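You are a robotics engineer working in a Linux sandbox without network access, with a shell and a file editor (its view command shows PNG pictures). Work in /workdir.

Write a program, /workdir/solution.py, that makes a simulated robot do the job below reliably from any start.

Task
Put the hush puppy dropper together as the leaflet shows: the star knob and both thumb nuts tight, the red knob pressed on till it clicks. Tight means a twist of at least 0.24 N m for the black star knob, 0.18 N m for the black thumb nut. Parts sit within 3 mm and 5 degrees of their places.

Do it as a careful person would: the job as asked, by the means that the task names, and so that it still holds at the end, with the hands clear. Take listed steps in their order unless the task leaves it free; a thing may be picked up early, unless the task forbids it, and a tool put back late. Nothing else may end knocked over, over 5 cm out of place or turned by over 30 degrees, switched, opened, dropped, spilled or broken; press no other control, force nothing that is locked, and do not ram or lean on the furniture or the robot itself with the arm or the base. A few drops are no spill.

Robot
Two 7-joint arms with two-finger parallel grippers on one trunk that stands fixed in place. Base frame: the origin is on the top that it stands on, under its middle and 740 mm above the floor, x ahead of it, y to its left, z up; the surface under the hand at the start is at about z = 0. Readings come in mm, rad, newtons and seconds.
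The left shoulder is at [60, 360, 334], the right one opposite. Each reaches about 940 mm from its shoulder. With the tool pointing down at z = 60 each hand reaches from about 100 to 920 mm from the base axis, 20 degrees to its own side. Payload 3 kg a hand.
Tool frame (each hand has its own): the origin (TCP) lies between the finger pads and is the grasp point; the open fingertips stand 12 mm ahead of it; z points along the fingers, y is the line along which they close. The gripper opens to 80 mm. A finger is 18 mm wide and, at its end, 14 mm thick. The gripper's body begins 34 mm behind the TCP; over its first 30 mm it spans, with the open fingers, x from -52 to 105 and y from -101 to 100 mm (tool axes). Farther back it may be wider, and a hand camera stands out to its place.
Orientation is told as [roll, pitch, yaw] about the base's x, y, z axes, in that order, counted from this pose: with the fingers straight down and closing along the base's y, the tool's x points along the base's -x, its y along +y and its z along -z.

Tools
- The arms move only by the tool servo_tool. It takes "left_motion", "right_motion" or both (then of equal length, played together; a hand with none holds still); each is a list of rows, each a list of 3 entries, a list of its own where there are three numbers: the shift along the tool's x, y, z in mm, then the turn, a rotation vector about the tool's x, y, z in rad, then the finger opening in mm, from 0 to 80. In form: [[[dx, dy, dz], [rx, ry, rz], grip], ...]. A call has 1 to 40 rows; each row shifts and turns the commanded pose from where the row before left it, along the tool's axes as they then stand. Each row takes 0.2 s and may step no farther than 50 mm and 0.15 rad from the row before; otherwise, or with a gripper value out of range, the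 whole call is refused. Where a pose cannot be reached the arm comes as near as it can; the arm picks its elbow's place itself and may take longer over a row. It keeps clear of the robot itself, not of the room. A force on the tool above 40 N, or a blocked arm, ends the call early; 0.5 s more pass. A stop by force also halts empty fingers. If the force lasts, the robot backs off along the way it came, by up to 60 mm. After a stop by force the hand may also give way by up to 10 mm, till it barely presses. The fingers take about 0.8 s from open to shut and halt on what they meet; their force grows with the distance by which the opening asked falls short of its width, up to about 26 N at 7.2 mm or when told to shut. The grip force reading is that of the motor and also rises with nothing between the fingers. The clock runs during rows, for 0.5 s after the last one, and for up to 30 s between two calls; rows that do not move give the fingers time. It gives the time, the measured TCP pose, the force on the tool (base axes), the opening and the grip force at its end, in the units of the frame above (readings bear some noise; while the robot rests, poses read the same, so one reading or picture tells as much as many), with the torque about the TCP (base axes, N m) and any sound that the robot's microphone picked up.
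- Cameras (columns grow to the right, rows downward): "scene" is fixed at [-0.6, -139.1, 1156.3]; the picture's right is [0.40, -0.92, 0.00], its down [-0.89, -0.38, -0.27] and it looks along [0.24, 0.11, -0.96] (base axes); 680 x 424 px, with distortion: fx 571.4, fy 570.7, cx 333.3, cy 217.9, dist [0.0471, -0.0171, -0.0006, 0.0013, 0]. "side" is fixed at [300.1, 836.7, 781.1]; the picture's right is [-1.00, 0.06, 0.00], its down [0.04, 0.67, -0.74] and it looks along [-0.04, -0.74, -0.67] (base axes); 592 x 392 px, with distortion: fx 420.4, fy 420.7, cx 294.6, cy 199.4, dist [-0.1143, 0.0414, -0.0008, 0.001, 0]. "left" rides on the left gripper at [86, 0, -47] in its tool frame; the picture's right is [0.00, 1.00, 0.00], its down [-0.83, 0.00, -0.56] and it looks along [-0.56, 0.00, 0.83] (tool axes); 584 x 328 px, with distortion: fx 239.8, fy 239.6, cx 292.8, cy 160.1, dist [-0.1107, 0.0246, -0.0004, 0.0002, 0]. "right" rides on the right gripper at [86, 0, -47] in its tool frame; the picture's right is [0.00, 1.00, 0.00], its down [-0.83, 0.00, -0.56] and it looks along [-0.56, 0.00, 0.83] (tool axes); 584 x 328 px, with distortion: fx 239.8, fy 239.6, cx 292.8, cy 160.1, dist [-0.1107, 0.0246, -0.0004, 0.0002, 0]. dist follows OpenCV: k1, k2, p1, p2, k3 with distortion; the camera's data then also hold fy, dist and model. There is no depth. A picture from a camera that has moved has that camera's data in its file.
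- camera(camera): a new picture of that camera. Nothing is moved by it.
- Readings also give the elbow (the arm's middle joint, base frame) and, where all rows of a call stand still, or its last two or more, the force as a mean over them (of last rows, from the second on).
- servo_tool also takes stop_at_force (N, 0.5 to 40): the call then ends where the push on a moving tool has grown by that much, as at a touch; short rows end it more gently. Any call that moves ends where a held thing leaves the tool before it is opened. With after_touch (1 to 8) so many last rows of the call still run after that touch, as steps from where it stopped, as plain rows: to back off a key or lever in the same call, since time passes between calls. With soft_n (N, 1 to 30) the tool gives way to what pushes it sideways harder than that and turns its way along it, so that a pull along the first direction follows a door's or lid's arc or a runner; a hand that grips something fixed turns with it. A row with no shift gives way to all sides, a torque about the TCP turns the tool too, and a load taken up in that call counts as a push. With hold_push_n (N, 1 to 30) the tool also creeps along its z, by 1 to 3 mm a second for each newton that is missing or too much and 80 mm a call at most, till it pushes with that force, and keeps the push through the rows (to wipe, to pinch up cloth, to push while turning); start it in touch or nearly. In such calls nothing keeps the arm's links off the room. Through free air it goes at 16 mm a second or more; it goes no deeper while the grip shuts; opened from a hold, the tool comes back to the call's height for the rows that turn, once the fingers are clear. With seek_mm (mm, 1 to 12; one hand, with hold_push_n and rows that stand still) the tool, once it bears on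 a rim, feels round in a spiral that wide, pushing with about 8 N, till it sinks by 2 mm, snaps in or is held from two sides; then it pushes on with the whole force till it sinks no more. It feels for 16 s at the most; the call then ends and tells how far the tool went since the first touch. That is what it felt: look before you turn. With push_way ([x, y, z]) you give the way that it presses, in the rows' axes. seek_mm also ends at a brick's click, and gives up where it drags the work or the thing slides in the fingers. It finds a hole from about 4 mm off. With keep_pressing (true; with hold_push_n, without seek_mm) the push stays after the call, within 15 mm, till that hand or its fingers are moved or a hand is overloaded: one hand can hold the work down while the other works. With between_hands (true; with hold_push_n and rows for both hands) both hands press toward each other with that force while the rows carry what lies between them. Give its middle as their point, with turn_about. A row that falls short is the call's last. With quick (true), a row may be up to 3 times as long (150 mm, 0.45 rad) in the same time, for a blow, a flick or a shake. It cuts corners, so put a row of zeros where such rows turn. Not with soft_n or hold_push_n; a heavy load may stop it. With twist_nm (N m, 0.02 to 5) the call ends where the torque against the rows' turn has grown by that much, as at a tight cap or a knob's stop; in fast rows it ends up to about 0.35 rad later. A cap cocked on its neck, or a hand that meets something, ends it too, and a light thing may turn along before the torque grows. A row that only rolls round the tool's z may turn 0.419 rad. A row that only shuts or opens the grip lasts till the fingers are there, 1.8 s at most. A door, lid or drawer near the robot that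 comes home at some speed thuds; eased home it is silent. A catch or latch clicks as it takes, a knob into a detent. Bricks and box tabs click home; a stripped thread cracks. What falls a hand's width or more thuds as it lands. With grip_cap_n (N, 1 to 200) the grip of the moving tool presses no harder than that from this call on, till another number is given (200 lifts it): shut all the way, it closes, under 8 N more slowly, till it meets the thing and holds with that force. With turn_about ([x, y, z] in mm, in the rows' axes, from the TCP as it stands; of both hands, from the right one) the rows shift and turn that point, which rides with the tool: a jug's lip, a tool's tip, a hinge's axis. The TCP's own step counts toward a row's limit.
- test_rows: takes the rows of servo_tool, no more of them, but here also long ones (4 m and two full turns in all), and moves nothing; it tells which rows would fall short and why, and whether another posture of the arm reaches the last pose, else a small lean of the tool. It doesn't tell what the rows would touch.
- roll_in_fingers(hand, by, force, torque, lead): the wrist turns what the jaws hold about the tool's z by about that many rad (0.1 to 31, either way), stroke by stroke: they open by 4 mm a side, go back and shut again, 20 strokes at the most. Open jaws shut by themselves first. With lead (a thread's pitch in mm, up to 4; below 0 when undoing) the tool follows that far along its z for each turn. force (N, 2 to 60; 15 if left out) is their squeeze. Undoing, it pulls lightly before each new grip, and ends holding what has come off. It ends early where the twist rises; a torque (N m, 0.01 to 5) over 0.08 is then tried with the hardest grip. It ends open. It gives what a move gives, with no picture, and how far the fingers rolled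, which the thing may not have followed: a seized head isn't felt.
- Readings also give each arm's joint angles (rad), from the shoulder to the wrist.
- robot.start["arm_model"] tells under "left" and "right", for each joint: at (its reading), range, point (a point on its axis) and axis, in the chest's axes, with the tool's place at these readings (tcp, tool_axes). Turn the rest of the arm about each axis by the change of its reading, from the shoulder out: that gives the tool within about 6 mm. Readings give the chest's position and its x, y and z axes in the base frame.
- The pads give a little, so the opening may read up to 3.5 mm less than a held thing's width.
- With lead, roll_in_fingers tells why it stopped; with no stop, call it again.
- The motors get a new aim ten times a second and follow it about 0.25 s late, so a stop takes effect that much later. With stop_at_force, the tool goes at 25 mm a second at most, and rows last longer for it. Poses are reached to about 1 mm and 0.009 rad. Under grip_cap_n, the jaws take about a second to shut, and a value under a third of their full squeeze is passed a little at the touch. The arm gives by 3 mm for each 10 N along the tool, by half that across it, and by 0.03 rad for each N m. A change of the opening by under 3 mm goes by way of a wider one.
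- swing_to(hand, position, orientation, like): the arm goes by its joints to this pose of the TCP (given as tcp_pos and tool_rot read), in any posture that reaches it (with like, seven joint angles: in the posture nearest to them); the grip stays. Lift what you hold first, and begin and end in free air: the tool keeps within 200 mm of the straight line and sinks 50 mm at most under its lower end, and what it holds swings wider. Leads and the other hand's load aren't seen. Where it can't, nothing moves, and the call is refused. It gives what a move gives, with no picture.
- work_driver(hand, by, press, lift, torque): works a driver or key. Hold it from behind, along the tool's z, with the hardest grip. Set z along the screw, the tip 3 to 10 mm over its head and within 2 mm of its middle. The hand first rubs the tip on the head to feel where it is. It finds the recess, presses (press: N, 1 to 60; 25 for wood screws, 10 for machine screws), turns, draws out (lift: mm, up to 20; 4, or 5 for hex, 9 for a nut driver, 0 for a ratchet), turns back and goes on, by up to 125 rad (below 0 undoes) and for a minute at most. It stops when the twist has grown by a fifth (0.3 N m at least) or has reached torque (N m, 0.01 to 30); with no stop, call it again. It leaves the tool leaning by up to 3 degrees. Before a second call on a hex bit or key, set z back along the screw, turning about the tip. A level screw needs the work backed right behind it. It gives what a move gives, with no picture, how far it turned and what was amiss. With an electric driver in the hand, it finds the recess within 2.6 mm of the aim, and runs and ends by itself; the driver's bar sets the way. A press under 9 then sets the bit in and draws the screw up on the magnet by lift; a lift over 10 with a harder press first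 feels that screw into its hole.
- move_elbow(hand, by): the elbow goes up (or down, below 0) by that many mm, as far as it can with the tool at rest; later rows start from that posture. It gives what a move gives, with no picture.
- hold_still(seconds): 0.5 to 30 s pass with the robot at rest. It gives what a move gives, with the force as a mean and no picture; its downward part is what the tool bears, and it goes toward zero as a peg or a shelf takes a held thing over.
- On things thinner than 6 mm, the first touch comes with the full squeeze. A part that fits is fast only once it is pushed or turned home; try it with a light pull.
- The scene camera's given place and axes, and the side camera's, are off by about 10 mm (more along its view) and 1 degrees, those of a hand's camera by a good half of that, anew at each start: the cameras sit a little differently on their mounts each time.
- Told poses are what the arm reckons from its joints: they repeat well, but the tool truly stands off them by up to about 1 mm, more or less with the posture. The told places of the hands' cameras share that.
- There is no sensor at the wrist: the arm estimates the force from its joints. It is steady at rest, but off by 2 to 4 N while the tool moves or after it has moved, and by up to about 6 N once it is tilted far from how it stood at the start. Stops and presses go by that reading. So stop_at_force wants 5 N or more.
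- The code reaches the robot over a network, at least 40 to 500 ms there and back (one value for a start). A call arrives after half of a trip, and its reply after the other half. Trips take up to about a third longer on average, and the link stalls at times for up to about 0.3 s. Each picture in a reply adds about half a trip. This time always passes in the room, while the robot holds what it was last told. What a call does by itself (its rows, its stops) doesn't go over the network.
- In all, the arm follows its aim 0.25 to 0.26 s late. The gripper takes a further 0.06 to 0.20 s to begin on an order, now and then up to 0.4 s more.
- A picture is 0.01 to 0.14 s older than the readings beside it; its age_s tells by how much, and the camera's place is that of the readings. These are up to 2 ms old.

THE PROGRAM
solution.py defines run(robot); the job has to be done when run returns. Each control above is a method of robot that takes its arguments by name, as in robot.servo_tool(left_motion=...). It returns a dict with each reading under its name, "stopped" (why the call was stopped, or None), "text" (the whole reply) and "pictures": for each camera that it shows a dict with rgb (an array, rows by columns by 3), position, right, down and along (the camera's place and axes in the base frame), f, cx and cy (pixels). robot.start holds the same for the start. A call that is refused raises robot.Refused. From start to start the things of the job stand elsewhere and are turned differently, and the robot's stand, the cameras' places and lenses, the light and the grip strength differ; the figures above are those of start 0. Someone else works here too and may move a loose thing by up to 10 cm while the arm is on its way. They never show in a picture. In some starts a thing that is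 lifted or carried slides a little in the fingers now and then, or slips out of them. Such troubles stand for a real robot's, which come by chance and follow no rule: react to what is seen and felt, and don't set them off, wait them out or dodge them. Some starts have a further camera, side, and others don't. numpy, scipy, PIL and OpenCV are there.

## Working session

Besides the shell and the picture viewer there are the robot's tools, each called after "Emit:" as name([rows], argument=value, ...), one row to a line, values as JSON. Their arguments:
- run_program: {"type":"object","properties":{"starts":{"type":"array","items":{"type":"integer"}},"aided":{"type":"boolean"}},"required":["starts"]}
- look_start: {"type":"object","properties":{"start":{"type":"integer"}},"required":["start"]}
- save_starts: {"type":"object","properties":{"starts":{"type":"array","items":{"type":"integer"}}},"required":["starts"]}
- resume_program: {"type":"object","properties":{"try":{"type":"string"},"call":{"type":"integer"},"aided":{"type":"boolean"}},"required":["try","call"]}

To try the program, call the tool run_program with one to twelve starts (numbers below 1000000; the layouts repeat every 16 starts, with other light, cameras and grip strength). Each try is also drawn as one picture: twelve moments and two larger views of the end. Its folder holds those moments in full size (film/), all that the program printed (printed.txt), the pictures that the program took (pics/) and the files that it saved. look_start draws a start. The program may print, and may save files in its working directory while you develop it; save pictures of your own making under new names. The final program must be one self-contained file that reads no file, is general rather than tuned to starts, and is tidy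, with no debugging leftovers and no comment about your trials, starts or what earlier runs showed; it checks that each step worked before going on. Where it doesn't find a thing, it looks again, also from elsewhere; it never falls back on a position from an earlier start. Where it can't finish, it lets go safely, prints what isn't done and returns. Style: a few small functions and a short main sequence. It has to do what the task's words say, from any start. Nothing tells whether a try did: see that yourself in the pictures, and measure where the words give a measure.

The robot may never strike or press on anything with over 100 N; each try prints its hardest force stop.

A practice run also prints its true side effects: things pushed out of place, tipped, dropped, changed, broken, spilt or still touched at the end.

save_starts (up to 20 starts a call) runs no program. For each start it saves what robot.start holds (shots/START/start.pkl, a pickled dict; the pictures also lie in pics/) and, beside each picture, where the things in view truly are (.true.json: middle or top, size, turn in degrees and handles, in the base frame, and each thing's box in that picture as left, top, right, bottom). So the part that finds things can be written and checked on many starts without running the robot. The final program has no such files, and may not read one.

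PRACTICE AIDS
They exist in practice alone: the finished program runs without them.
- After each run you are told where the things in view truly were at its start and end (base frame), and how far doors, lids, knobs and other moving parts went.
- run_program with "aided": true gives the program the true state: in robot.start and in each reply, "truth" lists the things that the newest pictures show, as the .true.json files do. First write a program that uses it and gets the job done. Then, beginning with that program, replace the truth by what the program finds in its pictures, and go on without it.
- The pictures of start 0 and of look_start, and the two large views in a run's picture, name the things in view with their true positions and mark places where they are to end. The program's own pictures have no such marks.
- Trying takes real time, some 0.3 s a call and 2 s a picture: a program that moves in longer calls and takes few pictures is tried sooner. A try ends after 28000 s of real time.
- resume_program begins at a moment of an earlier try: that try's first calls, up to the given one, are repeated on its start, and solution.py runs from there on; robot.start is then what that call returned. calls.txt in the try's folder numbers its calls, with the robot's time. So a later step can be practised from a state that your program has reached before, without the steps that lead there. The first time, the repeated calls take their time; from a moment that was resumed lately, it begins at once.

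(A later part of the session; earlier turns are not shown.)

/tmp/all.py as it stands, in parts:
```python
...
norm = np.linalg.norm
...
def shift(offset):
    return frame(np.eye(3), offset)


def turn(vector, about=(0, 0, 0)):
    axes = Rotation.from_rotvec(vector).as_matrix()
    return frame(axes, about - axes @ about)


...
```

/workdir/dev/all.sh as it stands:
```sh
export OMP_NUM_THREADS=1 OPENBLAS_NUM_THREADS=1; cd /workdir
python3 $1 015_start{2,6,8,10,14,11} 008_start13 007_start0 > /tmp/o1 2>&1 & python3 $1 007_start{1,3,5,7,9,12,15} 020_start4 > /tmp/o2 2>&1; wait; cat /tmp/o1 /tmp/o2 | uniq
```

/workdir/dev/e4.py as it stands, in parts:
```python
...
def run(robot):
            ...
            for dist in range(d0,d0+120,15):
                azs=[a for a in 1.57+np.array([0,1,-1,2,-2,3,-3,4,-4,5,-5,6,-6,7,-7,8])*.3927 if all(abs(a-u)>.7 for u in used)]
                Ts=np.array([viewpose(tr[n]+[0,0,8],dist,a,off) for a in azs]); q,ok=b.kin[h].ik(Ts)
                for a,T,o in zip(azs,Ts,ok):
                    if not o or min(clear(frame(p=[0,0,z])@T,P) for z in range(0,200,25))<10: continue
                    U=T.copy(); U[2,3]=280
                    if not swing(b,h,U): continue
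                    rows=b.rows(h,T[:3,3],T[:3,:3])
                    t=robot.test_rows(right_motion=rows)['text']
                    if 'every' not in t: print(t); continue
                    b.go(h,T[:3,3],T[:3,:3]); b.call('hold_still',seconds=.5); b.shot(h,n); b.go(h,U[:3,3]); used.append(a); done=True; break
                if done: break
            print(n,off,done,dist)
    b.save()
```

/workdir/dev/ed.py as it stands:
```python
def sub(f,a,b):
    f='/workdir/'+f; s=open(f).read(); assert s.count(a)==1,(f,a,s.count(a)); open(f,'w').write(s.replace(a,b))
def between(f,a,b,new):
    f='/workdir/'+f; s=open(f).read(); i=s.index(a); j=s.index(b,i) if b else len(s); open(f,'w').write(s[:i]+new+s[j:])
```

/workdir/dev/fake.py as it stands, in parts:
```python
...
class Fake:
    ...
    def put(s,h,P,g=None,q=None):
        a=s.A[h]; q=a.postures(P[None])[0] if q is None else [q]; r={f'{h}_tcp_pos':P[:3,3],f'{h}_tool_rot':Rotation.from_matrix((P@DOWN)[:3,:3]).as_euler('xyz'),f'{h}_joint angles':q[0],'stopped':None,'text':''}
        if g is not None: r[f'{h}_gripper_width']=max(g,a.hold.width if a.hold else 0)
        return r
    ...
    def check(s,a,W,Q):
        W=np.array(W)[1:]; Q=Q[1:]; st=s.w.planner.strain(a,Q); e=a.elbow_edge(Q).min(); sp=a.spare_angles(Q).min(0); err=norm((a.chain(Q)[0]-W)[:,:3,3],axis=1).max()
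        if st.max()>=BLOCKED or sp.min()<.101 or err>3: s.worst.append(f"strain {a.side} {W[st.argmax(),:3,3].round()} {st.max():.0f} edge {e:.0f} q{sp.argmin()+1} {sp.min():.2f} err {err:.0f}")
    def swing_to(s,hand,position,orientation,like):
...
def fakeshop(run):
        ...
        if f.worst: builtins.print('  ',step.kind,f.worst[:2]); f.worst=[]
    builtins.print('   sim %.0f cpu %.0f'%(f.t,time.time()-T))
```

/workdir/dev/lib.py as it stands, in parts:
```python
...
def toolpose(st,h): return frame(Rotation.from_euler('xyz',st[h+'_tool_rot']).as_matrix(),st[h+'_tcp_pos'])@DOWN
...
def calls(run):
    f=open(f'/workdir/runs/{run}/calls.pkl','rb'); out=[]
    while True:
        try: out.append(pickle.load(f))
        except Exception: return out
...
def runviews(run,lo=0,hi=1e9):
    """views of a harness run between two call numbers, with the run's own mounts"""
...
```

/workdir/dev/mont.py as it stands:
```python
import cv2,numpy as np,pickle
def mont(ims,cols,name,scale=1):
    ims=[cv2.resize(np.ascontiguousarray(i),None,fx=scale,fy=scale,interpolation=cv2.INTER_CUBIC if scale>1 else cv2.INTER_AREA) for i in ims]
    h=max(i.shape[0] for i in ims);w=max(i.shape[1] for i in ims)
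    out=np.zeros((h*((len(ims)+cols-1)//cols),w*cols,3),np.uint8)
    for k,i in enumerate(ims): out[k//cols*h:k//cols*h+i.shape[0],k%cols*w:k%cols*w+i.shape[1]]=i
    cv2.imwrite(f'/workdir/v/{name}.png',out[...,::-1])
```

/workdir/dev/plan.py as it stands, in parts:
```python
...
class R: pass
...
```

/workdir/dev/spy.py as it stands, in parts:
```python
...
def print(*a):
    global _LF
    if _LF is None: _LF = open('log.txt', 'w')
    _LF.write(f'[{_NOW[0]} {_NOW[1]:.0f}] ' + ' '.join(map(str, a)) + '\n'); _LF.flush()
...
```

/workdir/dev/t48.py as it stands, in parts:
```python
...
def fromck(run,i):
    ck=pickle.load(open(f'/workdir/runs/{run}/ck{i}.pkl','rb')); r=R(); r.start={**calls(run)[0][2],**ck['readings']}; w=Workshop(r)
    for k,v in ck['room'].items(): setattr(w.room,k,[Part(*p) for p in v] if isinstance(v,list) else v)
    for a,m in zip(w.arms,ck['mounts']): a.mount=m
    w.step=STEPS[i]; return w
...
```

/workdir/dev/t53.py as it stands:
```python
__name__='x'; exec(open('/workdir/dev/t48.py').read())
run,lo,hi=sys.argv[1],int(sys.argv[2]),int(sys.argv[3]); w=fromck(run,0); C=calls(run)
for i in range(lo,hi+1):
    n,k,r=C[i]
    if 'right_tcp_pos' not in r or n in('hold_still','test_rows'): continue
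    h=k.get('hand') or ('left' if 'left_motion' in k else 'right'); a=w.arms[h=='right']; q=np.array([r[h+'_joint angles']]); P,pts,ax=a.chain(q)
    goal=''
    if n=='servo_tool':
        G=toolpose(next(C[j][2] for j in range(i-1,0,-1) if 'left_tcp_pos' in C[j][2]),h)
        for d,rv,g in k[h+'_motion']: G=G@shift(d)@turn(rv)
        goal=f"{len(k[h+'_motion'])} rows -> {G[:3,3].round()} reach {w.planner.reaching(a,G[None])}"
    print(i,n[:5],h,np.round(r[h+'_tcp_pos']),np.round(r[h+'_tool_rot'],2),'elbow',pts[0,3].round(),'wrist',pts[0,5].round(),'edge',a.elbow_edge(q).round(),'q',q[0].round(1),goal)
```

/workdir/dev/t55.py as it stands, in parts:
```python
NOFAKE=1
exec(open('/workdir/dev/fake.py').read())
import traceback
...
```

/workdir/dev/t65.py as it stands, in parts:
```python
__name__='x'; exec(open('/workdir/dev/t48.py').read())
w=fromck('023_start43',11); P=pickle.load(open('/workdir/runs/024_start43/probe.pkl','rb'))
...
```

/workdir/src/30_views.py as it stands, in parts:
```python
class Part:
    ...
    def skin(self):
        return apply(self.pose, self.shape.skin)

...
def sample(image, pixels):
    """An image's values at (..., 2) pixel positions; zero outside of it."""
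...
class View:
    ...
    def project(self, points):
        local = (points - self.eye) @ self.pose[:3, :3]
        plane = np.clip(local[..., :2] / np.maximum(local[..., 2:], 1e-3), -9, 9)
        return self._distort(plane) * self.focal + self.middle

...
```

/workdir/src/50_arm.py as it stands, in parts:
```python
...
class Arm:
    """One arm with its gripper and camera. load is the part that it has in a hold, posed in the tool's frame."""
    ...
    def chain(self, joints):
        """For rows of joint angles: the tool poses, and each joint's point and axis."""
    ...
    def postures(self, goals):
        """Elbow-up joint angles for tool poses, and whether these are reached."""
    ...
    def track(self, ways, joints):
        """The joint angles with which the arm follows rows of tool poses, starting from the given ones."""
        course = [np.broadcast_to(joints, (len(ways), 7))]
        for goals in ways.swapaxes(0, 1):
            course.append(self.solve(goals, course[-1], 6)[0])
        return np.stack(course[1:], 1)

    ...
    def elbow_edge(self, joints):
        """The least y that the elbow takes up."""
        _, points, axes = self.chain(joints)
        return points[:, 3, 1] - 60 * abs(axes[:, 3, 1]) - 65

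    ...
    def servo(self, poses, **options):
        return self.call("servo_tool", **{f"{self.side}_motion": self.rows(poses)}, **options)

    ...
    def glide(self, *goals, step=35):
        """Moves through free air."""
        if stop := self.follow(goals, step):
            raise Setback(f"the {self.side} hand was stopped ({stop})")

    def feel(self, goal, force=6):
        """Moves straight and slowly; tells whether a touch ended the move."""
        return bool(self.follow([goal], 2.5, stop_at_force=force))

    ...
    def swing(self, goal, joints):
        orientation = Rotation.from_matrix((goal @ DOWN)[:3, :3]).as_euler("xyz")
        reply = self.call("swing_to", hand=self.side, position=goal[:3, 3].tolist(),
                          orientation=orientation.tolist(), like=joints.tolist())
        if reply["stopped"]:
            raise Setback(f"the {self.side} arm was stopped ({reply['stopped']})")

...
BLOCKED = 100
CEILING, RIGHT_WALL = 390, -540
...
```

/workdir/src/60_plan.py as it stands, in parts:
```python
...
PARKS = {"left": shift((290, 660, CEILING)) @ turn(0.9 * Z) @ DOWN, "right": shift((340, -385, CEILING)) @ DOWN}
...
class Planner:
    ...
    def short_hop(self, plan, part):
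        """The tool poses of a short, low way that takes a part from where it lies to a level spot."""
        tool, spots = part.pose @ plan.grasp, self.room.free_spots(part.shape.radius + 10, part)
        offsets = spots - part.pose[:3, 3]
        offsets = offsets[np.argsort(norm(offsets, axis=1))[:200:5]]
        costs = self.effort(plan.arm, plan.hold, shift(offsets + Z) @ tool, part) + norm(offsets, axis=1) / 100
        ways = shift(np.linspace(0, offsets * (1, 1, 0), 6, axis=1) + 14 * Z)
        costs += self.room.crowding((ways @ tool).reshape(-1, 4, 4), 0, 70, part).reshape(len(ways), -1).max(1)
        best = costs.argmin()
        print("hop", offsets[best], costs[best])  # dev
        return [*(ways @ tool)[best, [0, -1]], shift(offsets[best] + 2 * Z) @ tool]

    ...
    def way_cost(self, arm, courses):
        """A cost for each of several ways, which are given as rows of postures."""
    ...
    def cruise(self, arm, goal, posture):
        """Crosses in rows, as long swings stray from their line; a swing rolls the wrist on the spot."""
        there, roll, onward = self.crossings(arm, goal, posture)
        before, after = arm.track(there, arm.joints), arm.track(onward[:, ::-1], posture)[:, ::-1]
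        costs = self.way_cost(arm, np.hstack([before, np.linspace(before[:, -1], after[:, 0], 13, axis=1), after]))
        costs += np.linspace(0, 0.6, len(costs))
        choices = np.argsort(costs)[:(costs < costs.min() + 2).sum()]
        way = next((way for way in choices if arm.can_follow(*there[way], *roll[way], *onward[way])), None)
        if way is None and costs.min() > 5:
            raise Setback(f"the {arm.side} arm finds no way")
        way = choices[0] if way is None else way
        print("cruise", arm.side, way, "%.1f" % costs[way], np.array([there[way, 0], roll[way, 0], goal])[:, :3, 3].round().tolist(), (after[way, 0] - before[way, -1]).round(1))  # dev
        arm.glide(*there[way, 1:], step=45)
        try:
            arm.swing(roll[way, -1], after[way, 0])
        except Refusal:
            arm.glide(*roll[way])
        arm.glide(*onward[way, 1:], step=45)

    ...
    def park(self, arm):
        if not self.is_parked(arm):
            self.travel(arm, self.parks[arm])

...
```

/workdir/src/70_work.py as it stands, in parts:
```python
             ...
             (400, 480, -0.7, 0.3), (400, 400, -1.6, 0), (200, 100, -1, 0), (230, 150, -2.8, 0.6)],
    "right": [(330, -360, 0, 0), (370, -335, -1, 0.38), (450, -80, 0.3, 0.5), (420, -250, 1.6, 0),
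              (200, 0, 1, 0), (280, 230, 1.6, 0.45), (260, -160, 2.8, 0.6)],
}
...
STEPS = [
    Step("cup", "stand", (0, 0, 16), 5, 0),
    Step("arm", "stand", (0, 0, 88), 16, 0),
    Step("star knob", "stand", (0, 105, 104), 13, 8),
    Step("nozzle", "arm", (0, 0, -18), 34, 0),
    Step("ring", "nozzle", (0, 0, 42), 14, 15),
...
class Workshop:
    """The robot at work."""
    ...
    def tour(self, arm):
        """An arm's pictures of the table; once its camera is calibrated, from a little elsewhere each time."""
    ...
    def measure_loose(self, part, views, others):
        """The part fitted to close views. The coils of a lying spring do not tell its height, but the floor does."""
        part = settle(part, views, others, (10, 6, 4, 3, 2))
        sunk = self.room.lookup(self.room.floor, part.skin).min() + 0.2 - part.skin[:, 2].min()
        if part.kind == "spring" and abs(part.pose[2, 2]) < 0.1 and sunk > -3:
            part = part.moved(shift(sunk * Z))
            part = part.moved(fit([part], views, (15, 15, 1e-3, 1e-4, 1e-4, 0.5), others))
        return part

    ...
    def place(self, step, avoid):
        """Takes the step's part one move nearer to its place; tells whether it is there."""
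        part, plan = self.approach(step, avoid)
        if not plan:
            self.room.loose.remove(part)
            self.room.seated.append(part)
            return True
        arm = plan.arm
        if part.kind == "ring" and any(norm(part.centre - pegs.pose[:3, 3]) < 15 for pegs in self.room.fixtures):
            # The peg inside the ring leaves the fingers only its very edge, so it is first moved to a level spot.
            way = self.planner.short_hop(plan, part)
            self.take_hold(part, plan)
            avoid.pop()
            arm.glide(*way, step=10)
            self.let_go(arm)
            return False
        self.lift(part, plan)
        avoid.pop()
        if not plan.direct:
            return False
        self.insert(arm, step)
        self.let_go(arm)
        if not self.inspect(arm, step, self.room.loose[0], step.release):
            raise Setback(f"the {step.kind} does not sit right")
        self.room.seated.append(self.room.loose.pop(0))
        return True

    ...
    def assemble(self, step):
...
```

```bash
cd /workdir && export OMP_NUM_THREADS=1 OPENBLAS_NUM_THREADS=1 && cat > dev/t71.py <<'E'
exec(open('/workdir/dev/lib.py').read())
for run in sys.argv[1:]:
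    run=run.split('/')[-1]; C=calls(run)
    if 'arm_model' not in C[0][2]: continue
    a=Arm(None,'right',dict(C[0][2])); I=[i for i,c in enumerate(C) if 'right_joint angles' in c[2]]
    Q=np.array([C[i][2]['right_joint angles'] for i in I]); E=a.elbow_edge(Q); P=np.array([C[i][2]['right_tcp_pos'] for i in I])
    parked=norm(P-PARKS['right'][:3,3],axis=1)<10
    j=np.where(parked,0,E).argmin()
    print(run,'parked',sorted(set((E[parked]/3).round()*3))[:5],'q3',sorted(set(Q[parked,2].round(1))),'else',E[j].round(),I[j],P[j].round(),Q[j,:3].round(2))
E
python3 dev/t71.py runs/023_* runs/025_* | sed 's/np.float64(\([^)]*\))/\1/g'; grep -h -e leant runs/02*/log.txt | head
```

```text
023_start34 parked [-492.0, -471.0, -468.0, -465.0] q3 [-0.1, 0.0] else -526.0 411 [ 368. -350.  345.] [ 0.18 -0.8  -0.14]
023_start35 parked [-471.0, -468.0, -465.0, -462.0] q3 [-0.0] else -524.0 304 [ 368. -350.  345.] [ 0.17 -0.8  -0.13]
023_start36 parked [-471.0, -468.0, -465.0, -462.0] q3 [-0.0] else -526.0 298 [ 368. -350.  345.] [ 0.18 -0.8  -0.13]
023_start37 parked [-474.0, -471.0, -468.0] q3 [-0.0] else -520.0 104 [ 386. -204.  297.] [ 0.45 -0.54 -0.  ]
023_start38 parked [-471.0, -468.0, -462.0, -459.0] q3 [-0.0] else -520.0 104 [ 386. -205.  298.] [ 0.45 -0.55 -0.01]
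023_start40 parked [-471.0, -468.0] q3 [-0.0] else -521.0 104 [ 385. -204.  297.] [ 0.45 -0.55 -0.  ]
023_start41 parked [-471.0, -468.0, -456.0] q3 [-0.0] else -521.0 104 [ 385. -205.  296.] [ 0.46 -0.54 -0.01]
023_start42 parked [-471.0, -468.0] q3 [-0.0] else -523.0 369 [ 436. -291.  255.] [ 0.41 -0.41 -0.24]
023_start43 parked [-471.0, -468.0, -462.0] q3 [-0.0] else -521.0 104 [ 385. -204.  297.] [ 0.45 -0.55 -0.01]
023_start45 parked [-471.0, -468.0] q3 [-0.0] else -519.0 104 [ 385. -205.  297.] [ 0.44 -0.55 -0.  ]
025_start32 parked [-486.0, -471.0, -468.0, -465.0] q3 [-0.1, 0.0] else -530.0 110 [ 366. -346.  343.] [ 0.2  -0.81 -0.14]
025_start39 parked [-471.0, -468.0] q3 [-0.0] else -521.0 104 [ 384. -204.  297.] [ 0.46 -0.55 -0.01]
025_start44 parked [-474.0, -471.0, -468.0, -465.0, -438.0] q3 [-0.0, 0.1] else -537.0 1086 [ 439. -452.   18.] [-0.35  0.36  0.14]
025_start46 parked [-471.0, -468.0] q3 [-0.0] else -523.0 104 [ 385. -204.  297.] [ 0.47 -0.55 -0.03]
025_start47 parked [-477.0, -471.0, -468.0, -465.0] q3 [-0.0] else -532.0 1090 [ 370. -136.  319.] [ 0.74 -0.5  -0.1 ]
025_start49 parked [-468.0, -459.0] q3 [-0.0] else -520.0 104 [ 386. -205.  298.] [ 0.45 -0.55 -0.01]
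025_start50 parked [-471.0, -468.0, -465.0] q3 [-0.0] else -543.0 240 [ 380. -308.  326.] [ 0.32 -0.73 -0.16]
025_start51 parked [-471.0, -468.0, -465.0] q3 [-0.0] else -524.0 325 [ 368. -350.  345.] [ 0.18 -0.8  -0.13]
025_start52 parked [-471.0, -468.0, -465.0, -462.0] q3 [0.0] else -519.0 104 [ 386. -204.  297.] [ 0.45 -0.54 -0.  ]
025_start56 parked [-471.0, -468.0] q3 [-0.0] else -521.0 104 [ 386. -205.  297.] [ 0.45 -0.55 -0.01]
[105 201] NOTE the right forearm leant on something, up to 13 N 
[106 221] NOTE the right forearm leant on something, up to 6 N 
[111 206] NOTE the right forearm leant on something, up to 29 N 
[1015 1561] NOTE the right forearm leant on something, up to 34 N 
[167 281] NOTE the right forearm leant on something, up to 63 N 
[170 286] NOTE the right forearm leant on something, up to 23 N 
[1076 1799] NOTE the right forearm leant on something, up to 35 N 
[896 1587] NOTE the right forearm leant on something, up to 36 N 
[240 393] NOTE the right forearm leant on something, up to 37 N 
```

```bash
cd /workdir && export OMP_NUM_THREADS=1 OPENBLAS_NUM_THREADS=1 && cat > /tmp/a.py <<'E'
exec(open('/workdir/dev/lib.py').read())
import subprocess
for l in subprocess.getoutput("grep -e leant /workdir/runs/*/log.txt").split('\n'):
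    run=l.split('/')[3]; i=int(l.split('[')[1].split()[0]); C=calls(run)
    if 'arm_model' not in C[0][2] or 'right fore' not in l: print(l[14:100]); continue
    a=Arm(None,'right',dict(C[0][2])); q=np.array([C[i][2]['right_joint angles']])
    print(run,i,a.elbow_edge(q).round(),a.chain(q)[1][0,3].round(),q[0,:3],l[-8:],bool(C[i][2]['stopped']))
ims=[]
for run in "025_start32 025_start49 025_start50 025_start51 025_start52 023_start37 023_start38 025_start39 025_start56 023_start41 023_start42 023_start43 025_start44 023_start45 025_start46 025_start47".split():
    V=[v for v in runviews(run,0,135)[:15] if v.side=='right']
    G=np.stack(np.meshgrid(np.arange(100,700,2.),np.arange(-750,-250,2.),0.0,indexing='ij'),-1)[:,:,0]
    im=sample(V[0].rgb,V[0].project(G)).copy(); im[::4,100]=(0,255,0); cv2.putText(im,str(int(run[9:])%16),(5,20),0,.6,(255,255,0),2); ims.append(im)
mont(ims,6,'a')
E
python3 /tmp/a.py
```

```text
020_start14 105 [-559.] [ -28. -443.  637.] [ 0.66 -0.63 -0.14] to 13 N  True
020_start14 106 [-559.] [ -28. -443.  637.] [ 0.66 -0.63 -0.14]  to 6 N  False
020_start2 111 [-548.] [ -44. -429.  636.] [ 0.52 -0.65 -0.1 ] to 29 N  True
020_start2 1015 [-546.] [ -76. -427.  624.] [ 0.45 -0.74 -0.01] to 34 N  True
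020_start9 167 [-548.] [  37. -428.  653.] [ 0.74 -0.43 -0.42] to 63 N  True
020_start9 170 [-552.] [  22. -431.  650.] [ 0.69 -0.47 -0.38] to 23 N  True
021_start20 1076 [-545.] [-123. -425.  596.] [ 0.37 -0.89  0.07] to 35 N  True
021_start22 896 [-548.] [-122. -428.  597.] [ 0.38 -0.89  0.06] to 36 N  True
025_start50 240 [-543.] [ -77. -420.  624.] [ 0.33 -0.73 -0.16] to 37 N  True
```

View /workdir/v/a.png

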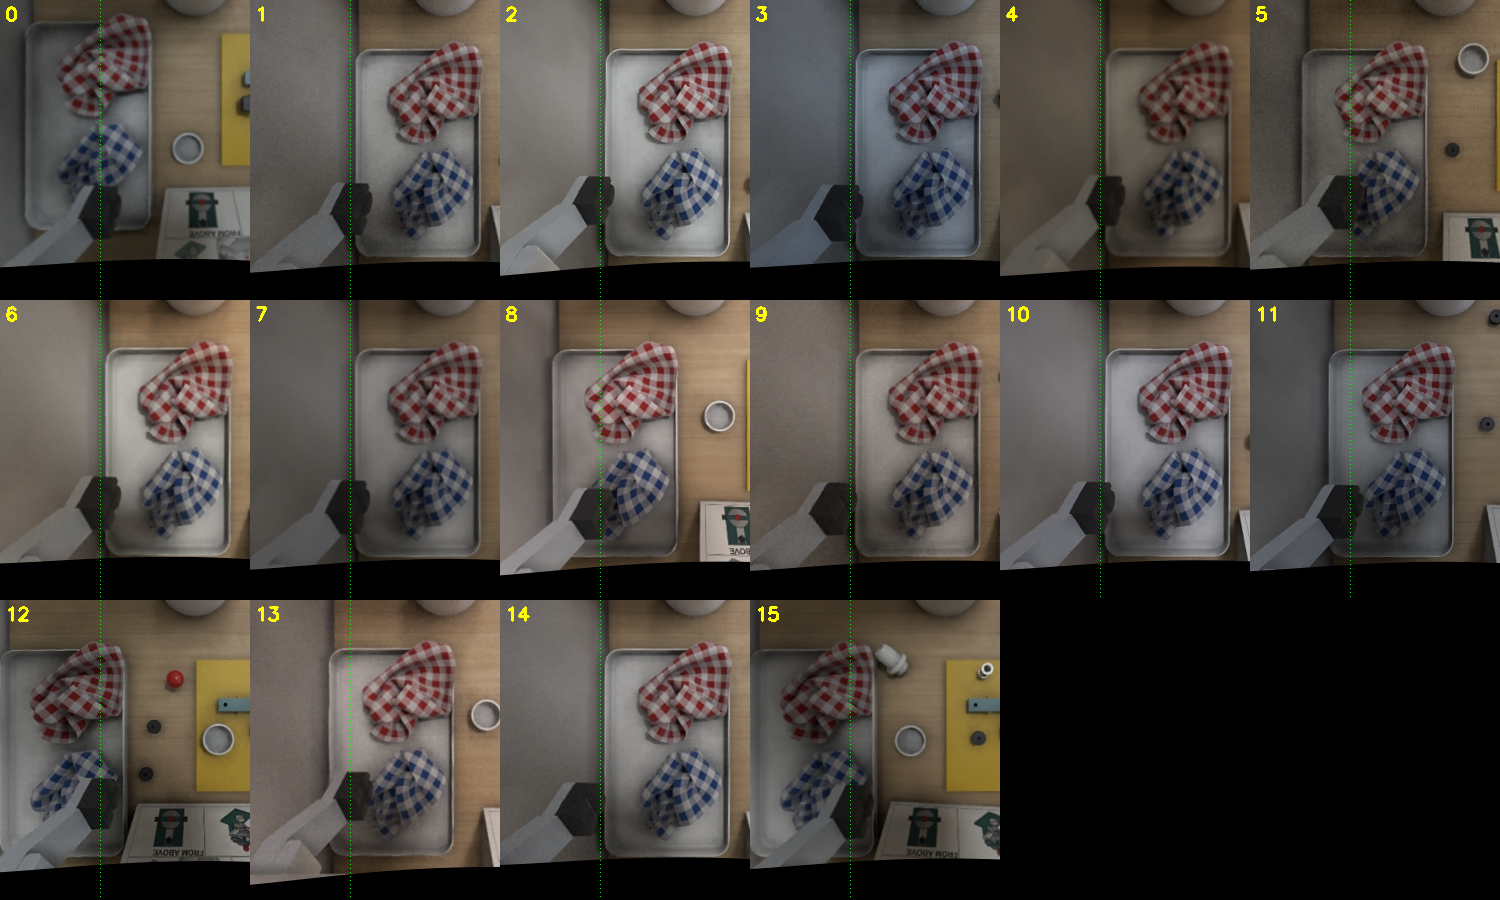

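```bash
cd /workdir && export OMP_NUM_THREADS=1 OPENBLAS_NUM_THREADS=1 && cat > /tmp/a.py <<'E'
exec(open('/workdir/dev/lib.py').read())
rows=[]
for run in sorted(glob.glob('/workdir/runs/02[35]_*')):
    run=run.split('/')[-1]; C=calls(run); a=Arm(None,'right',dict(C[0][2])); prev=C[0][2]
    for i,(n,k,r) in enumerate(C):
        if 'right_tcp_pos' not in r: continue
        q=np.array([r['right_joint angles']]); e=a.elbow_edge(q)[0]; back=60-a.chain(q)[1][0,3,0]
        if n=='servo_tool' and 'right_motion' in k and norm(np.subtract(r['right_tcp_pos'],prev['right_tcp_pos']))>90 and e<-440:
            G=[toolpose(prev,'right')]
            for d,rv,g in k['right_motion']: G.append(G[-1]@shift(d)@turn(rv))
            p=a.track(np.array(G)[None],np.array(prev['right_joint angles']))[:,-1]; z=a.postures(G[-1][None])[0]
            if not r['stopped']: rows.append((0,back,e,e-a.elbow_edge(p)[0],e-a.elbow_edge(z)[0],q[0,2],p[0,2],z[0,2]))
        if n=='swing_to' and k['hand']=='right' and e<-440:
            p=np.array([k['like']]); rows.append((1,back,e,e-a.elbow_edge(p)[0],0,q[0,2],p[0,2],prev['right_joint angles'][2]))
            if run=='025_start50' and i==239: print(p,q)
        prev=r
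R_=np.array(rows)
for t in (0,1):
    S=R_[R_[:,0]==t]; print(len(S)); print(np.unique(S[np.argsort(S[:,3])[:14],1:].round(2),axis=0)); print(S[np.argsort(S[:,4])[:6],1:])
E
python3 /tmp/a.py
```

```text
453
[[  19.6  -515.87   -4.91  -21.52   -0.2    -0.16    0.  ]
 [  21.94 -513.91   -7.66  -21.94   -0.19   -0.14    0.  ]
 [ 151.22 -512.67   -7.35  -26.21   -0.1    -0.07   -0.  ]
 [ 197.95 -468.68   -6.45   -1.67   -0.01    0.01    0.  ]
 [ 198.26 -462.13  -11.17    4.96    0.01    0.05   -0.  ]
 [ 198.36 -460.57  -11.42    6.12    0.02    0.05    0.  ]
 [ 198.47 -458.79   -6.53    8.07    0.02    0.04   -0.  ]
 [ 198.62 -460.51   -6.94    6.33    0.02    0.04    0.  ]
 [ 198.87 -466.78   -8.27    0.25    0.      0.02    0.  ]
 [ 198.99 -469.5   -10.21   -2.47   -0.      0.02    0.  ]
 [ 199.38 -469.81   -7.91   -2.78   -0.01    0.01   -0.  ]
 [ 199.6  -462.37  -11.15    4.47    0.01    0.05    0.  ]
 [ 199.72 -466.91   -7.43   -0.37    0.      0.02    0.  ]
 [ 200.04 -463.22  -11.77    3.8     0.01    0.05    0.  ]]
[[ 166.5  -529.58   -3.17  -36.92   -0.14   -0.13   -0.  ]
 [ 164.64 -526.49   -2.62  -35.81   -0.14   -0.12    0.  ]
 [ 166.41 -528.03   -2.76  -35.41   -0.13   -0.12   -0.  ]
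 [ 165.18 -525.79   -2.5   -35.04   -0.13   -0.12    0.  ]
 [ 166.18 -524.22    1.94  -34.02   -0.13   -0.13    0.  ]
 [ 166.16 -523.69    1.62  -33.15   -0.13   -0.13    0.  ]]
304
[[ -34.63 -446.53   -2.58    0.      0.25    0.33   -0.15]
 [ -22.   -442.97   -2.14    0.      0.23    0.28   -0.01]
 [  -5.47 -448.65   -2.15    0.      0.13    0.18    0.16]
 [  12.49 -475.79   -2.5     0.      0.07    0.11    0.07]
 [  17.12 -480.37   -2.17    0.      0.05    0.08    0.02]
 [  17.73 -480.93   -2.57    0.      0.05    0.08    0.02]
 [  17.9  -480.83   -2.62    0.      0.05    0.08    0.02]
 [  18.45 -481.44   -2.99    0.      0.05    0.08    0.02]
 [  29.5  -465.83   -2.59    0.      0.24    0.26   -0.1 ]
 [  32.38 -464.93   -3.04    0.      0.18    0.2     0.28]
 [  46.83 -469.65   -3.82    0.      0.24    0.27   -0.15]
 [  47.73 -470.48   -2.09    0.      0.23    0.25   -0.16]
 [  61.62 -514.09   -3.18    0.     -0.07   -0.05    0.17]
 [ 198.94 -471.41   -4.39    0.     -0.01    0.      0.01]]
[[  91.63 -494.      5.88    0.     -0.01   -0.04   -0.01]
 [  43.38 -503.27    1.55    0.      0.02    0.      0.27]
 [  13.95 -481.34    0.68    0.      0.02    0.01    0.08]
 [  -3.91 -448.58   -1.78    0.      0.15    0.18    0.17]
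 [  90.65 -479.91    0.95    0.      0.23    0.22   -0.02]
 [ 101.1  -493.07    2.62    0.      0.01   -0.01    0.09]]
```

```bash
cd /workdir && export OMP_NUM_THREADS=1 OPENBLAS_NUM_THREADS=1 && cat > /tmp/a.py <<'E'
exec(open('/workdir/dev/lib.py').read())
rows=[]
for run in sorted(glob.glob('/workdir/runs/02[35]_*')):
    run=run.split('/')[-1]; C=calls(run); prev=C[0][2]
    for i,(n,k,r) in enumerate(C):
        if 'right_tcp_pos' not in r: continue
        if n=='swing_to':
            h=k['hand']; q=r[h+'_joint angles']; rows.append((abs(q[2]-k['like'][2]),q[1],k['like'][2],q[2],prev[h+'_joint angles'][2],h=='right'))
        prev=r
R_=np.array(rows); print(len(R_))
for lo,hi in ((-2,-.4),(-.4,-.2),(-.2,-.1),(-.1,-.05),(-.05,0),(0,.05),(.05,.1),(.1,.2),(.2,.4),(.4,2)):
    S=R_[(R_[:,1]>=lo)&(R_[:,1]<hi)]; big=abs(S[:,2]-S[:,4])>.2
    print(lo,hi,len(S),np.percentile(S[:,0],(50,90,100)),'share done',np.percentile(((S[:,3]-S[:,4])/(S[:,2]-S[:,4]))[big],(0,10,50,90)) if big.any() else '')
E
python3 /tmp/a.py; python3 dev/t53.py 025_start39 440 454 | cut -c1-220; dev/L 025_start39 4 5 190 | head -24
```

```text
1224
-2 -0.4 379 [0.01 0.02 0.04] share done [0.9  0.92 0.96 1.  ]
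-0.4 -0.2 281 [0.01 0.04 0.07] share done [0.79 0.92 0.97 1.01]
-0.2 -0.1 108 [0.03 0.07 0.1 ] share done [0.65 0.83 0.93 1.  ]
-0.1 -0.05 59 [0.09 0.24 0.25] share done [-0.15 -0.14  0.8   0.95]
-0.05 0 63 [0.3  0.75 1.09] share done [-0.11 -0.07 -0.06  0.58]
0 0.05 54 [0.17 0.56 0.91] share done [-0.15 -0.08  0.36  0.88]
0.05 0.1 55 [0.07 0.16 0.2 ] share done [0.4  0.63 0.9  0.97]
0.1 0.2 78 [0.04 0.08 0.13] share done [0.62 0.75 0.96 1.02]
0.2 0.4 92 [0.04 0.07 0.1 ] share done [0.55 0.76 0.95 1.03]
0.4 2 55 [0.03 0.07 0.08] share done [0.69 0.81 0.97 1.  ]
440 servo right [403.  16. 129.] [ 0.   -0.    0.51] elbow [ 162. -247.  623.] wrist [342. -49. 335.] edge [-352.] q [ 0.8  0.2 -0.   2.4  0.   0.5  0.3] 3 rows -> [403.  16. 128.] reach [0.07]
443 servo right [351. -13. 110.] [ 0.   -0.01  0.51] elbow [ 145. -260.  633.] wrist [294. -83. 316.] edge [-364.] q [0.9 0.2 0.  2.6 0.  0.4 0.4] 2 rows -> [351. -13. 110.] reach [0.05]
447 servo right [352. -13.  64.] [-0.    0.    0.48] elbow [ 171. -229.  612.] wrist [296. -81. 271.] edge [-333.] q [ 0.9  0.3  0.   2.5 -0.   0.3  0.4] 4 rows -> [352. -14.  64.] reach [0.07]
448 servo right [352. -14.  37.] [-0.    0.    0.47] elbow [ 185. -213.  597.] wrist [296. -81. 244.] edge [-317.] q [ 0.9  0.4  0.   2.5 -0.   0.2  0.4] 11 rows -> [352. -14.  37.] reach [0.08]
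449 servo right [352. -13.  32.] [-0.    0.    0.47] elbow [ 187. -209.  594.] wrist [296. -81. 239.] edge [-313.] q [ 0.9  0.4  0.   2.5 -0.   0.2  0.4] 4 rows -> [352. -14.  29.] reach [0.1]
450 servo right [352. -13.  32.] [-0.    0.    0.47] elbow [ 187. -209.  594.] wrist [296. -81. 239.] edge [-313.] q [ 0.9  0.4  0.   2.5 -0.   0.2  0.4] 2 rows -> [352. -13.  32.] reach [0.08]
451 servo right [407. -64.  25.] [-0.    0.    0.47] elbow [ 215. -228.  589.] wrist [ 340. -121.  232.] edge [-338.] q [ 0.7  0.4  0.   2.5 -0.   0.2  0.2] 12 rows -> [407. -63.  23.] reach [1.36]
452 servo right [407. -64.  25.] [-0.    0.    0.47] elbow [ 215. -228.  589.] wrist [ 340. -121.  232.] edge [-338.] q [ 0.7  0.4  0.   2.5 -0.   0.2  0.2] 2 rows -> [407. -64.  25.] reach [1.23]
453 servo right [406. -64. 104.] [-0.    0.    0.47] elbow [ 165. -271.  630.] wrist [ 340. -121.  312.] edge [-382.] q [ 0.7  0.2  0.   2.5 -0.   0.4  0.2] 7 rows -> [407. -64. 105.] reach [0.04]
454 servo right [406. -64. 188.] [-0.   -0.    0.47] elbow [ 114. -314.  653.] wrist [ 339. -122.  395.] edge [-425.] q [ 0.7 -0.   0.   2.5 -0.   0.6  0.2] 3 rows -> [406. -64. 187.] reach [0.04]
[424 753] ===== 4 ring
[424 753] choose ring right total 0.3 direct fitter right 0.1 tilt 0 world 0 [19. 0. 14.]
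[426 758] cruise right 0 0.0 [[345.0, 189.0, 198.0], [358.0, 38.0, 187.0], [351.0, -13.0, 187.0]] [-0. -0. 0. -0. -0. 0. 2.6]
[445 787] seen ring 0.72 [0.09 -0.61 -0.76] at [360.2 -30.2 15.9] lean 0.0 | err [0.2 -0.2 -0.6] tilt 0
[445 787] hop [54.77 -49.83 -7.88] 1.0897292696550376
[450 797] gripped 8.5 30.9 [1. -0.9 1.2]
[451 801] STOP servo_tool stopped in row 12 (right hand): the force on the tool passed its limit at 40 N (the readings are from after the stop); the commanded pose is now the m
[451 801] Setback with the ring: the ring slipped out of the fingers
[455 806] cruise right 1 0.2 [[406.0, -64.0, 188.0], [428.0, -243.0, 223.0], [340.0, -385.0, 390.0]] [-0.3 -0. 0.4 -0. 0.2 0. -0.5]
[468 828] cruise left 0 0.3 [[276.0, 500.0, 301.0], [314.0, 263.0, 301.0], [276.0, 187.0, 303.0]] [0.6 0.1 -0.5 0. -0.3 -0.1 1.]
[475 841] cruise left 0 0.1 [[276.0, 187.0, 302.0], [339.0, 205.0, 294.0], [362.0, 211.0, 294.0]] [0. 0. -0. 0. -0. -0. -1.1]
[482 855] cruise left 0 0.1 [[361.0, 211.0, 295.0], [398.0, 430.0, 295.0], [380.0, 503.0, 304.0]] [-0.3 0. 0.3 0. 0.1 -0. -0.9]
[493 874] cruise left 0 0.0 [[398.0, 346.0, 304.0], [326.0, 104.0, 298.0], [260.0, 24.0, 298.0]] [0.5 0. -0.5 -0. -0.1 0. 1.4]
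[500 888] cruise left 1 0.1 [[260.0, 24.0, 299.0], [323.0, 123.0, 269.0], [349.0, 227.0, 269.0]] [-0.2 -0. 0.2 -0. 0. 0. -2.5]
[507 903] cruise left 0 0.2 [[349.0, 227.0, 269.0], [366.0, 560.0, 269.0], [290.0, 660.0, 390.0]] [-0.5 0. 0.5 0. 0.3 -0. 2.]
[516 920] cruise right 1 0.2 [[362.0, -336.0, 301.0], [342.0, -310.0, 300.0], [328.0, -291.0, 300.0]] [0.1 0. -0.1 0. -0. -0. 1.2]
[523 934] cruise right 2 0.3 [[327.0, -290.0, 300.0], [350.0, -111.0, 288.0], [350.0, -111.0, 288.0]] [0.3 0. -0.3 0. -0.1 -0. -0.7]
[530 947] cruise right 0 0.1 [[349.0, -111.0, 287.0], [381.0, -167.0, 287.0], [398.0, -184.0, 302.0]] [0.1 0. -0.1 -0. -0. 0. -1.2]
[537 960] cruise right 0 0.0 [[398.0, -184.0, 302.0], [294.0, -15.0, 302.0], [240.0, 38.0, 305.0]] [0.2 0. -0.2 -0. -0. 0. 1.]
[548 979] cruise right 0 0.1 [[302.0, 133.0, 290.0], [408.0, -132.0, 277.0], [402.0, -215.0, 277.0]] [-0.1 -0. 0.1 0. 0. -0. -1.8]
[553 991] found bridge 0.79 at [310.2 -35. 16.] lean 0.0 | err [0.2 0. 0.] tilt 0
[553 991] found hopper 0.61 at [408.3 538.2 8.5] lean 0.0 | err [0.3 0.2 0.] tilt 0
[553 991] found ring 0.80 at [410.1 -81.9 6.9] lean 0.0 | err [0.1 0.1 -1.6] tilt 0
[553 991] found plunger 0.60 at [445.1 50.2 9.8] lean 0.0 | err [0.1 0.2 1.8] tilt 0
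```

```bash
cd /workdir && export OMP_NUM_THREADS=1 OPENBLAS_NUM_THREADS=1 && cat > /tmp/e.py <<'E'
exec(open('/workdir/dev/ed.py').read())
f='src/60_plan.py'
sub(f,'''        costs = self.way_cost(arm, np.hstack([before, np.linspace(before[:, -1], after[:, 0], 13, axis=1), after]))
        costs += np.linspace(0, 0.6, len(costs))
''','''        courses = np.hstack([before, np.linspace(before[:, -1], after[:, 0], 13, axis=1), after])
        costs = self.way_cost(arm, courses) + np.linspace(0, 0.6, len(courses))
        costs += np.interp([arm.elbow_edge(course).min() - RIGHT_WALL for course in courses], (5, 20, 45), (3, 1, 0))
        # A swing cannot untwist an upper arm that stands upright.
        costs += 3 * abs(after[:, 0, 2] - before[:, -1, 2]) / (1 + (after[:, 0, 1] / 0.08) ** 4)
''')
f='src/70_work.py'
sub(f,"(420, -250, 1.6, 0)","(490, -250, 1.6, 0)")
sub(f,'''            arm.glide(*way, step=10)
''','''            arm.glide(*way, step=10)
            arm.feel(landing, 5)
''')
sub(f,"            way = self.planner.short_hop(plan, part)","            way, landing = self.planner.short_hop(plan, part)")
sub(f,".min() + 0.2 - part.skin[:, 2].min()",".min() - part.skin[:, 2].min()")
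f='src/60_plan.py'
sub(f,"return [*(ways @ tool)[best, [0, -1]], shift(offsets[best] + 2 * Z) @ tool]","return (ways @ tool)[best, [0, -1]], shift(offsets[best] + 2 * Z) @ tool")
sub(f,'"""The tool poses of a short, low way that takes a part from where it lies to a level spot."""','"""The tool poses of a short, low way that takes a part to a level spot, and that of its landing."""')
E
python3 /tmp/e.py; python3 - <<'E'
exec(open('/workdir/dev/ed.py').read())
sub('dev/fake.py',"        if st.max()>=BLOCKED or","        s.edge=min(getattr(s,'edge',0),e)\n        if st.max()>=BLOCKED or")
sub('dev/fake.py',"'   sim %.0f cpu %.0f'%(f.t,time.time()-T)","'   sim %.0f cpu %.0f edge %.0f'%(f.t,time.time()-T,f.edge)")
E
cat > /tmp/a.py <<'E'
NOFAKE=1
exec(open('/workdir/dev/fake.py').read())
r=R(); r.start=calls('025_start50')[0][2]; w=Workshop(r); f=Fake(w)
for a in w.arms: a.robot=f; a.look=lambda:print('edge',round(f.edge),f.worst) or setattr(f,'edge',0)
for a in w.arms: w.tour(a)
w.planner.park(w.arms[1]); print(f.edge)
__name__='x'
exec(open('/workdir/dev/t48.py').read().split('\n',2)[2])
w0=fromck('025_start52',7); w,f=fakeshop('020_start4'); w.room.__dict__.update(w0.room.__dict__)
for a in w.arms: a.readings.update(f.put(a.side,PARKS[a.side]))
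fit=lambda *a:np.eye(4); t=time.time()
w.assemble(STEPS[7]); print(time.time()-t)
E
python3 /tmp/a.py | cut -c1-170; cat dev/all.sh; rm -f runs/025_start52/room.pkl runs/025_start52/mount0.pkl
```

```text
cruise right 1 0.1 [[554.0, -214.0, 319.0], [455.0, -321.0, 319.0], [340.0, -385.0, 390.0]] [-0.1 -0.   0.1 -0.   0.   0.  -0.4]
edge -490 []
cruise left 0 0.1 [[376.0, 480.0, 303.0], [319.0, 496.0, 303.0], [304.0, 501.0, 300.0]] [-0.4  0.   0.4 -0.   0.2  0.   0.7]
edge 0 []
cruise left 0 0.3 [[304.0, 501.0, 300.0], [331.0, 283.0, 302.0], [302.0, 214.0, 303.0]] [ 0.4  0.  -0.3  0.  -0.2 -0.1  0.7]
edge 0 []
cruise left 0 0.1 [[302.0, 214.0, 303.0], [338.0, 192.0, 300.0], [350.0, 181.0, 297.0]] [ 0.1  0.  -0.1  0.  -0.1 -0.  -0.9]
edge 0 []
cruise left 0 0.1 [[350.0, 181.0, 297.0], [392.0, 428.0, 307.0], [365.0, 509.0, 303.0]] [-0.3  0.   0.3  0.   0.1 -0.  -1.3]
edge 0 []
edge 0 []
cruise left 0 0.1 [[399.0, 354.0, 303.0], [297.0, 124.0, 313.0], [225.0, 61.0, 303.0]] [ 0.7  0.1 -0.6 -0.  -0.1  0.   1.2]
edge 0 []
cruise left 0 0.1 [[225.0, 61.0, 303.0], [330.0, 155.0, 304.0], [355.0, 195.0, 297.0]] [-0.2  0.   0.2  0.   0.1 -0.  -2.4]
edge 0 []
cruise left 0 0.1 [[355.0, 195.0, 297.0], [373.0, 556.0, 297.0], [290.0, 660.0, 390.0]] [-0.6  0.   0.5  0.   0.3 -0.   2. ]
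edge -479 []
cruise right 1 1.1 [[376.0, -360.0, 303.0], [354.0, -314.0, 309.0], [332.0, -276.0, 298.0]] [ 0.1  0.  -0.1  0.  -0.1 -0.   1.2]
edge -517 []
cruise right 2 1.2 [[332.0, -276.0, 298.0], [350.0, -111.0, 300.0], [350.0, -111.0, 297.0]] [ 0.3  0.  -0.2  0.  -0.1 -0.  -0.6]
edge -518 []
cruise right 0 0.4 [[350.0, -111.0, 297.0], [452.0, -177.0, 316.0], [489.0, -204.0, 303.0]] [-0.  -0.   0.   0.   0.  -0.  -1.2]
edge -504 []
cruise right 10 0.5 [[489.0, -204.0, 303.0], [420.0, -7.0, 312.0], [225.0, 39.0, 303.0]] [ 0.3 -0.  -0.3  0.   0.  -0.   0.9]
edge -445 []
edge -355 []
cruise right 1 1.1 [[283.0, 140.0, 297.0], [378.0, -35.0, 301.0], [385.0, -205.0, 297.0]] [-0.3 -0.   0.3  0.   0.1 -0.  -2. ]
edge -520 []
cruise right 4 1.5 [[385.0, -205.0, 297.0], [385.0, -205.0, 297.0], [340.0, -385.0, 390.0]] [-0.2 -0.   0.2 -0.   0.1  0.   2.2]
-519.6690628476864
choose spring left total 20.7 STAGED fitter right 1.3 tilt 90 world 1 [ 0. 14. 16.]
cruise left 8 0.4 [[290.0, 660.0, 390.0], [476.0, 562.0, 300.0], [460.0, -190.0, 187.0]] [ 0.9 -0.1 -0.9 -0.  -0.3  0.   1.2]
seen spring 1.00 [-0.    0.    2.33] 
choose spring left total 15.9 STAGED fitter right 1.3 tilt 90 world 16 [ 0. 14. 16.]
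seen spring 1.00 [0.   0.   0.03] 
gripped 32.5 0.1 [0. 0. 0.]
put down 10.424744155100884 [ 375.  -131.5   18. ] 89.99999999999999
cruise left 0 0.0 [[458.0, -190.0, 97.0], [397.0, -135.0, 94.0], [375.0, -115.0, 93.0]] [-0.1 -0.   0.1 -0.  -0.1  0.  -0.3]
choose spring right total 4.1 direct fitter right 1.3 tilt 45 world 45 [ 0.  6. 33.]
cruise left 5 0.3 [[375.0, -115.0, 187.0], [453.0, 546.0, 300.0], [290.0, 660.0, 390.0]] [-0.9  0.1  0.9  0.   0.3 -0.  -1.3]
cruise right 4 0.3 [[340.0, -385.0, 390.0], [340.0, -385.0, 390.0], [375.0, -188.0, 183.0]] [-0.   0.   0.  -0.   0.  -0.   0.9]
seen spring 1.00 [ 0.   0.  -0.5] 
gripped 19.4 0.0 [0. 0. 0.]
cruise right 0 0.0 [[375.0, -132.0, 119.0], [380.0, 155.0, 300.0], [351.0, 201.0, 307.0]] [ 0.2 -0.  -0.2 -0.   0.   0.  -2.7]
felt [-0.  0.  8.] [0. 0. 0.]
felt [-0.  0.  8.] [0. 0. 0.]
39.68313717842102
export OMP_NUM_THREADS=1 OPENBLAS_NUM_THREADS=1; cd /workdir
python3 $1 015_start{2,6,8,10,14,11} 008_start13 007_start0 > /tmp/o1 2>&1 & python3 $1 007_start{1,3,5,7,9,12,15} 020_start4 > /tmp/o2 2>&1; wait; cat /tmp/o1 /tmp/o2 | uniq
```

```bash
cd /workdir && export OMP_NUM_THREADS=1 OPENBLAS_NUM_THREADS=1 && cat > /tmp/e.py <<'E'
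exec(open('/workdir/dev/ed.py').read())
f='src/70_work.py'
sub(f,"(490, -250, 1.6, 0)","(450, -250, 1.6, 0)")
sub(f,"(370, -335, -1, 0.38)","(410, -360, -1, 0.38)")
sub(f,"(260, -160, 2.8, 0.6)","(310, -150, 2.8, 0.6)")
sub(f,"(450, -80, 0.3, 0.5)","(475, -80, 0.3, 0.5)")
E
python3 /tmp/e.py; head -7 /tmp/a.py > /tmp/b.py; python3 /tmp/b.py | tail -15 | cut -c1-150; time bash dev/all.sh dev/fake.py | cut -c1-170
```

```text
edge 0 []
cruise left 0 0.1 [[355.0, 195.0, 297.0], [373.0, 556.0, 297.0], [290.0, 660.0, 390.0]] [-0.6  0.   0.5  0.   0.3 -0.   2. ]
edge -479 []
cruise right 0 0.2 [[376.0, -360.0, 303.0], [373.0, -313.0, 303.0], [372.0, -301.0, 298.0]] [ 0.1  0.  -0.1  0.  -0.  -0.   1. ]
edge -497 []
edge -504 []
cruise right 0 0.0 [[375.0, -111.0, 297.0], [427.0, -180.0, 315.0], [449.0, -204.0, 303.0]] [ 0.2  0.  -0.2 -0.  -0.   0.  -1.1]
edge -478 []
cruise right 4 0.2 [[449.0, -204.0, 303.0], [449.0, -204.0, 317.0], [225.0, 39.0, 303.0]] [ 0.3 -0.  -0.3 -0.  -0.   0.   0.9]
edge -473 []
edge -355 []
cruise right 0 0.1 [[283.0, 140.0, 297.0], [428.0, -109.0, 299.0], [435.0, -195.0, 297.0]] [-0.4  0.   0.3  0.   0.1 -0.  -2.1]
edge -496 []
cruise right 4 0.3 [[435.0, -195.0, 297.0], [435.0, -195.0, 297.0], [340.0, -385.0, 390.0]] [-0.2 -0.   0.2 -0.   0.1  0.   2.2]
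-495.8338085326633
Still running in the background as job /tmp/bash_jobs.1000/c9be11809319 (pid 10767).
```

```bash
cd /workdir && grep -n '' src/*.py | grep -v '# dev$' | awk '{l=$0; sub(/^[^:]*:[^:]*:/,"",l); if (length(l)>120) print}' | cut -c5-200; python3 -m pyflakes --version; cat src/*.py | grep -c '# dev$'
```

```text
20_shapes.py:139:    "thumb nut": Shape(turned((8.7, 0), (8.7, 4), (13.6, 4), (13.8, 9), (13.3, 14)), hollows=[turned((3.3, 0), (3.3, 14))]),
30_views.py:172:            motion = ((view.project(points[:, None] + 0.1 * np.eye(3)) - pixels[:, None]) * normals[:, None]).sum(2) * 10
40_find.py:133:    fits = [settle(part, views, others) for _, part in sorted(guesses, key=lambda guess: -guess[0])[:1 + len(rests) // 25]]
40_find.py:142:        matches += match(kind, spot, [rest for rest in LOOKS[kind].rests if (lean(rest) < 0.01) == upright], views, known)
50_arm.py:169:        return self.call("servo_tool", **{f"{self.side}_motion": rows}, turn_about=[*about[:2], 0], **options)["stopped"]
50_arm.py:189:            slid = fitted(firm.moved(shift(drop * Z) @ turn(angle * Y)), (sideways, 0.3, 5, 0.005, 0.2, 0.01), (8, 5, 3, 2))
50_arm.py:229:HAND_UNDERSIDE = np.array([*product((0,), (-50, 0, 50), (12,)), *product((-40, 40), (-100, -50, 0, 50, 100), (-34, -110)),
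50_arm.py:280:        corners = np.array([np.where(pick, low, high) * (1, side, 1) for *pick, side in product(*[(0, 1)] * 3, (1, -1))])
50_arm.py:283:        solid, unseen, risk, costs = solid[norm(solid - middle, axis=1) < spread], self.unseen[near], self.risk[near], []
60_plan.py:162:        awkward += 3 * np.exp(-(self.room.distance_to_tall(spots, part) / 90) ** 2) + 6 * np.exp(-(to_dropper / 130) ** 2)
60_plan.py:235:                if limit == np.inf and picks.min() + least + 3 < min([BLOCKED, *direct] + [plan.cost for plan in plans]):
60_plan.py:237:                    staged[few] = (picks + costs / 2)[few] + self.resting(arm, hold, grasps[few], part, fitter)[1].min(1) + least + 3
60_plan.py:239:                plans.append(Plan(min(direct[best], staged[best]), arm, hold, poses[best], grasps[best], direct[best] < staged[best]))
23
python3.13: No module named pyflakes
```

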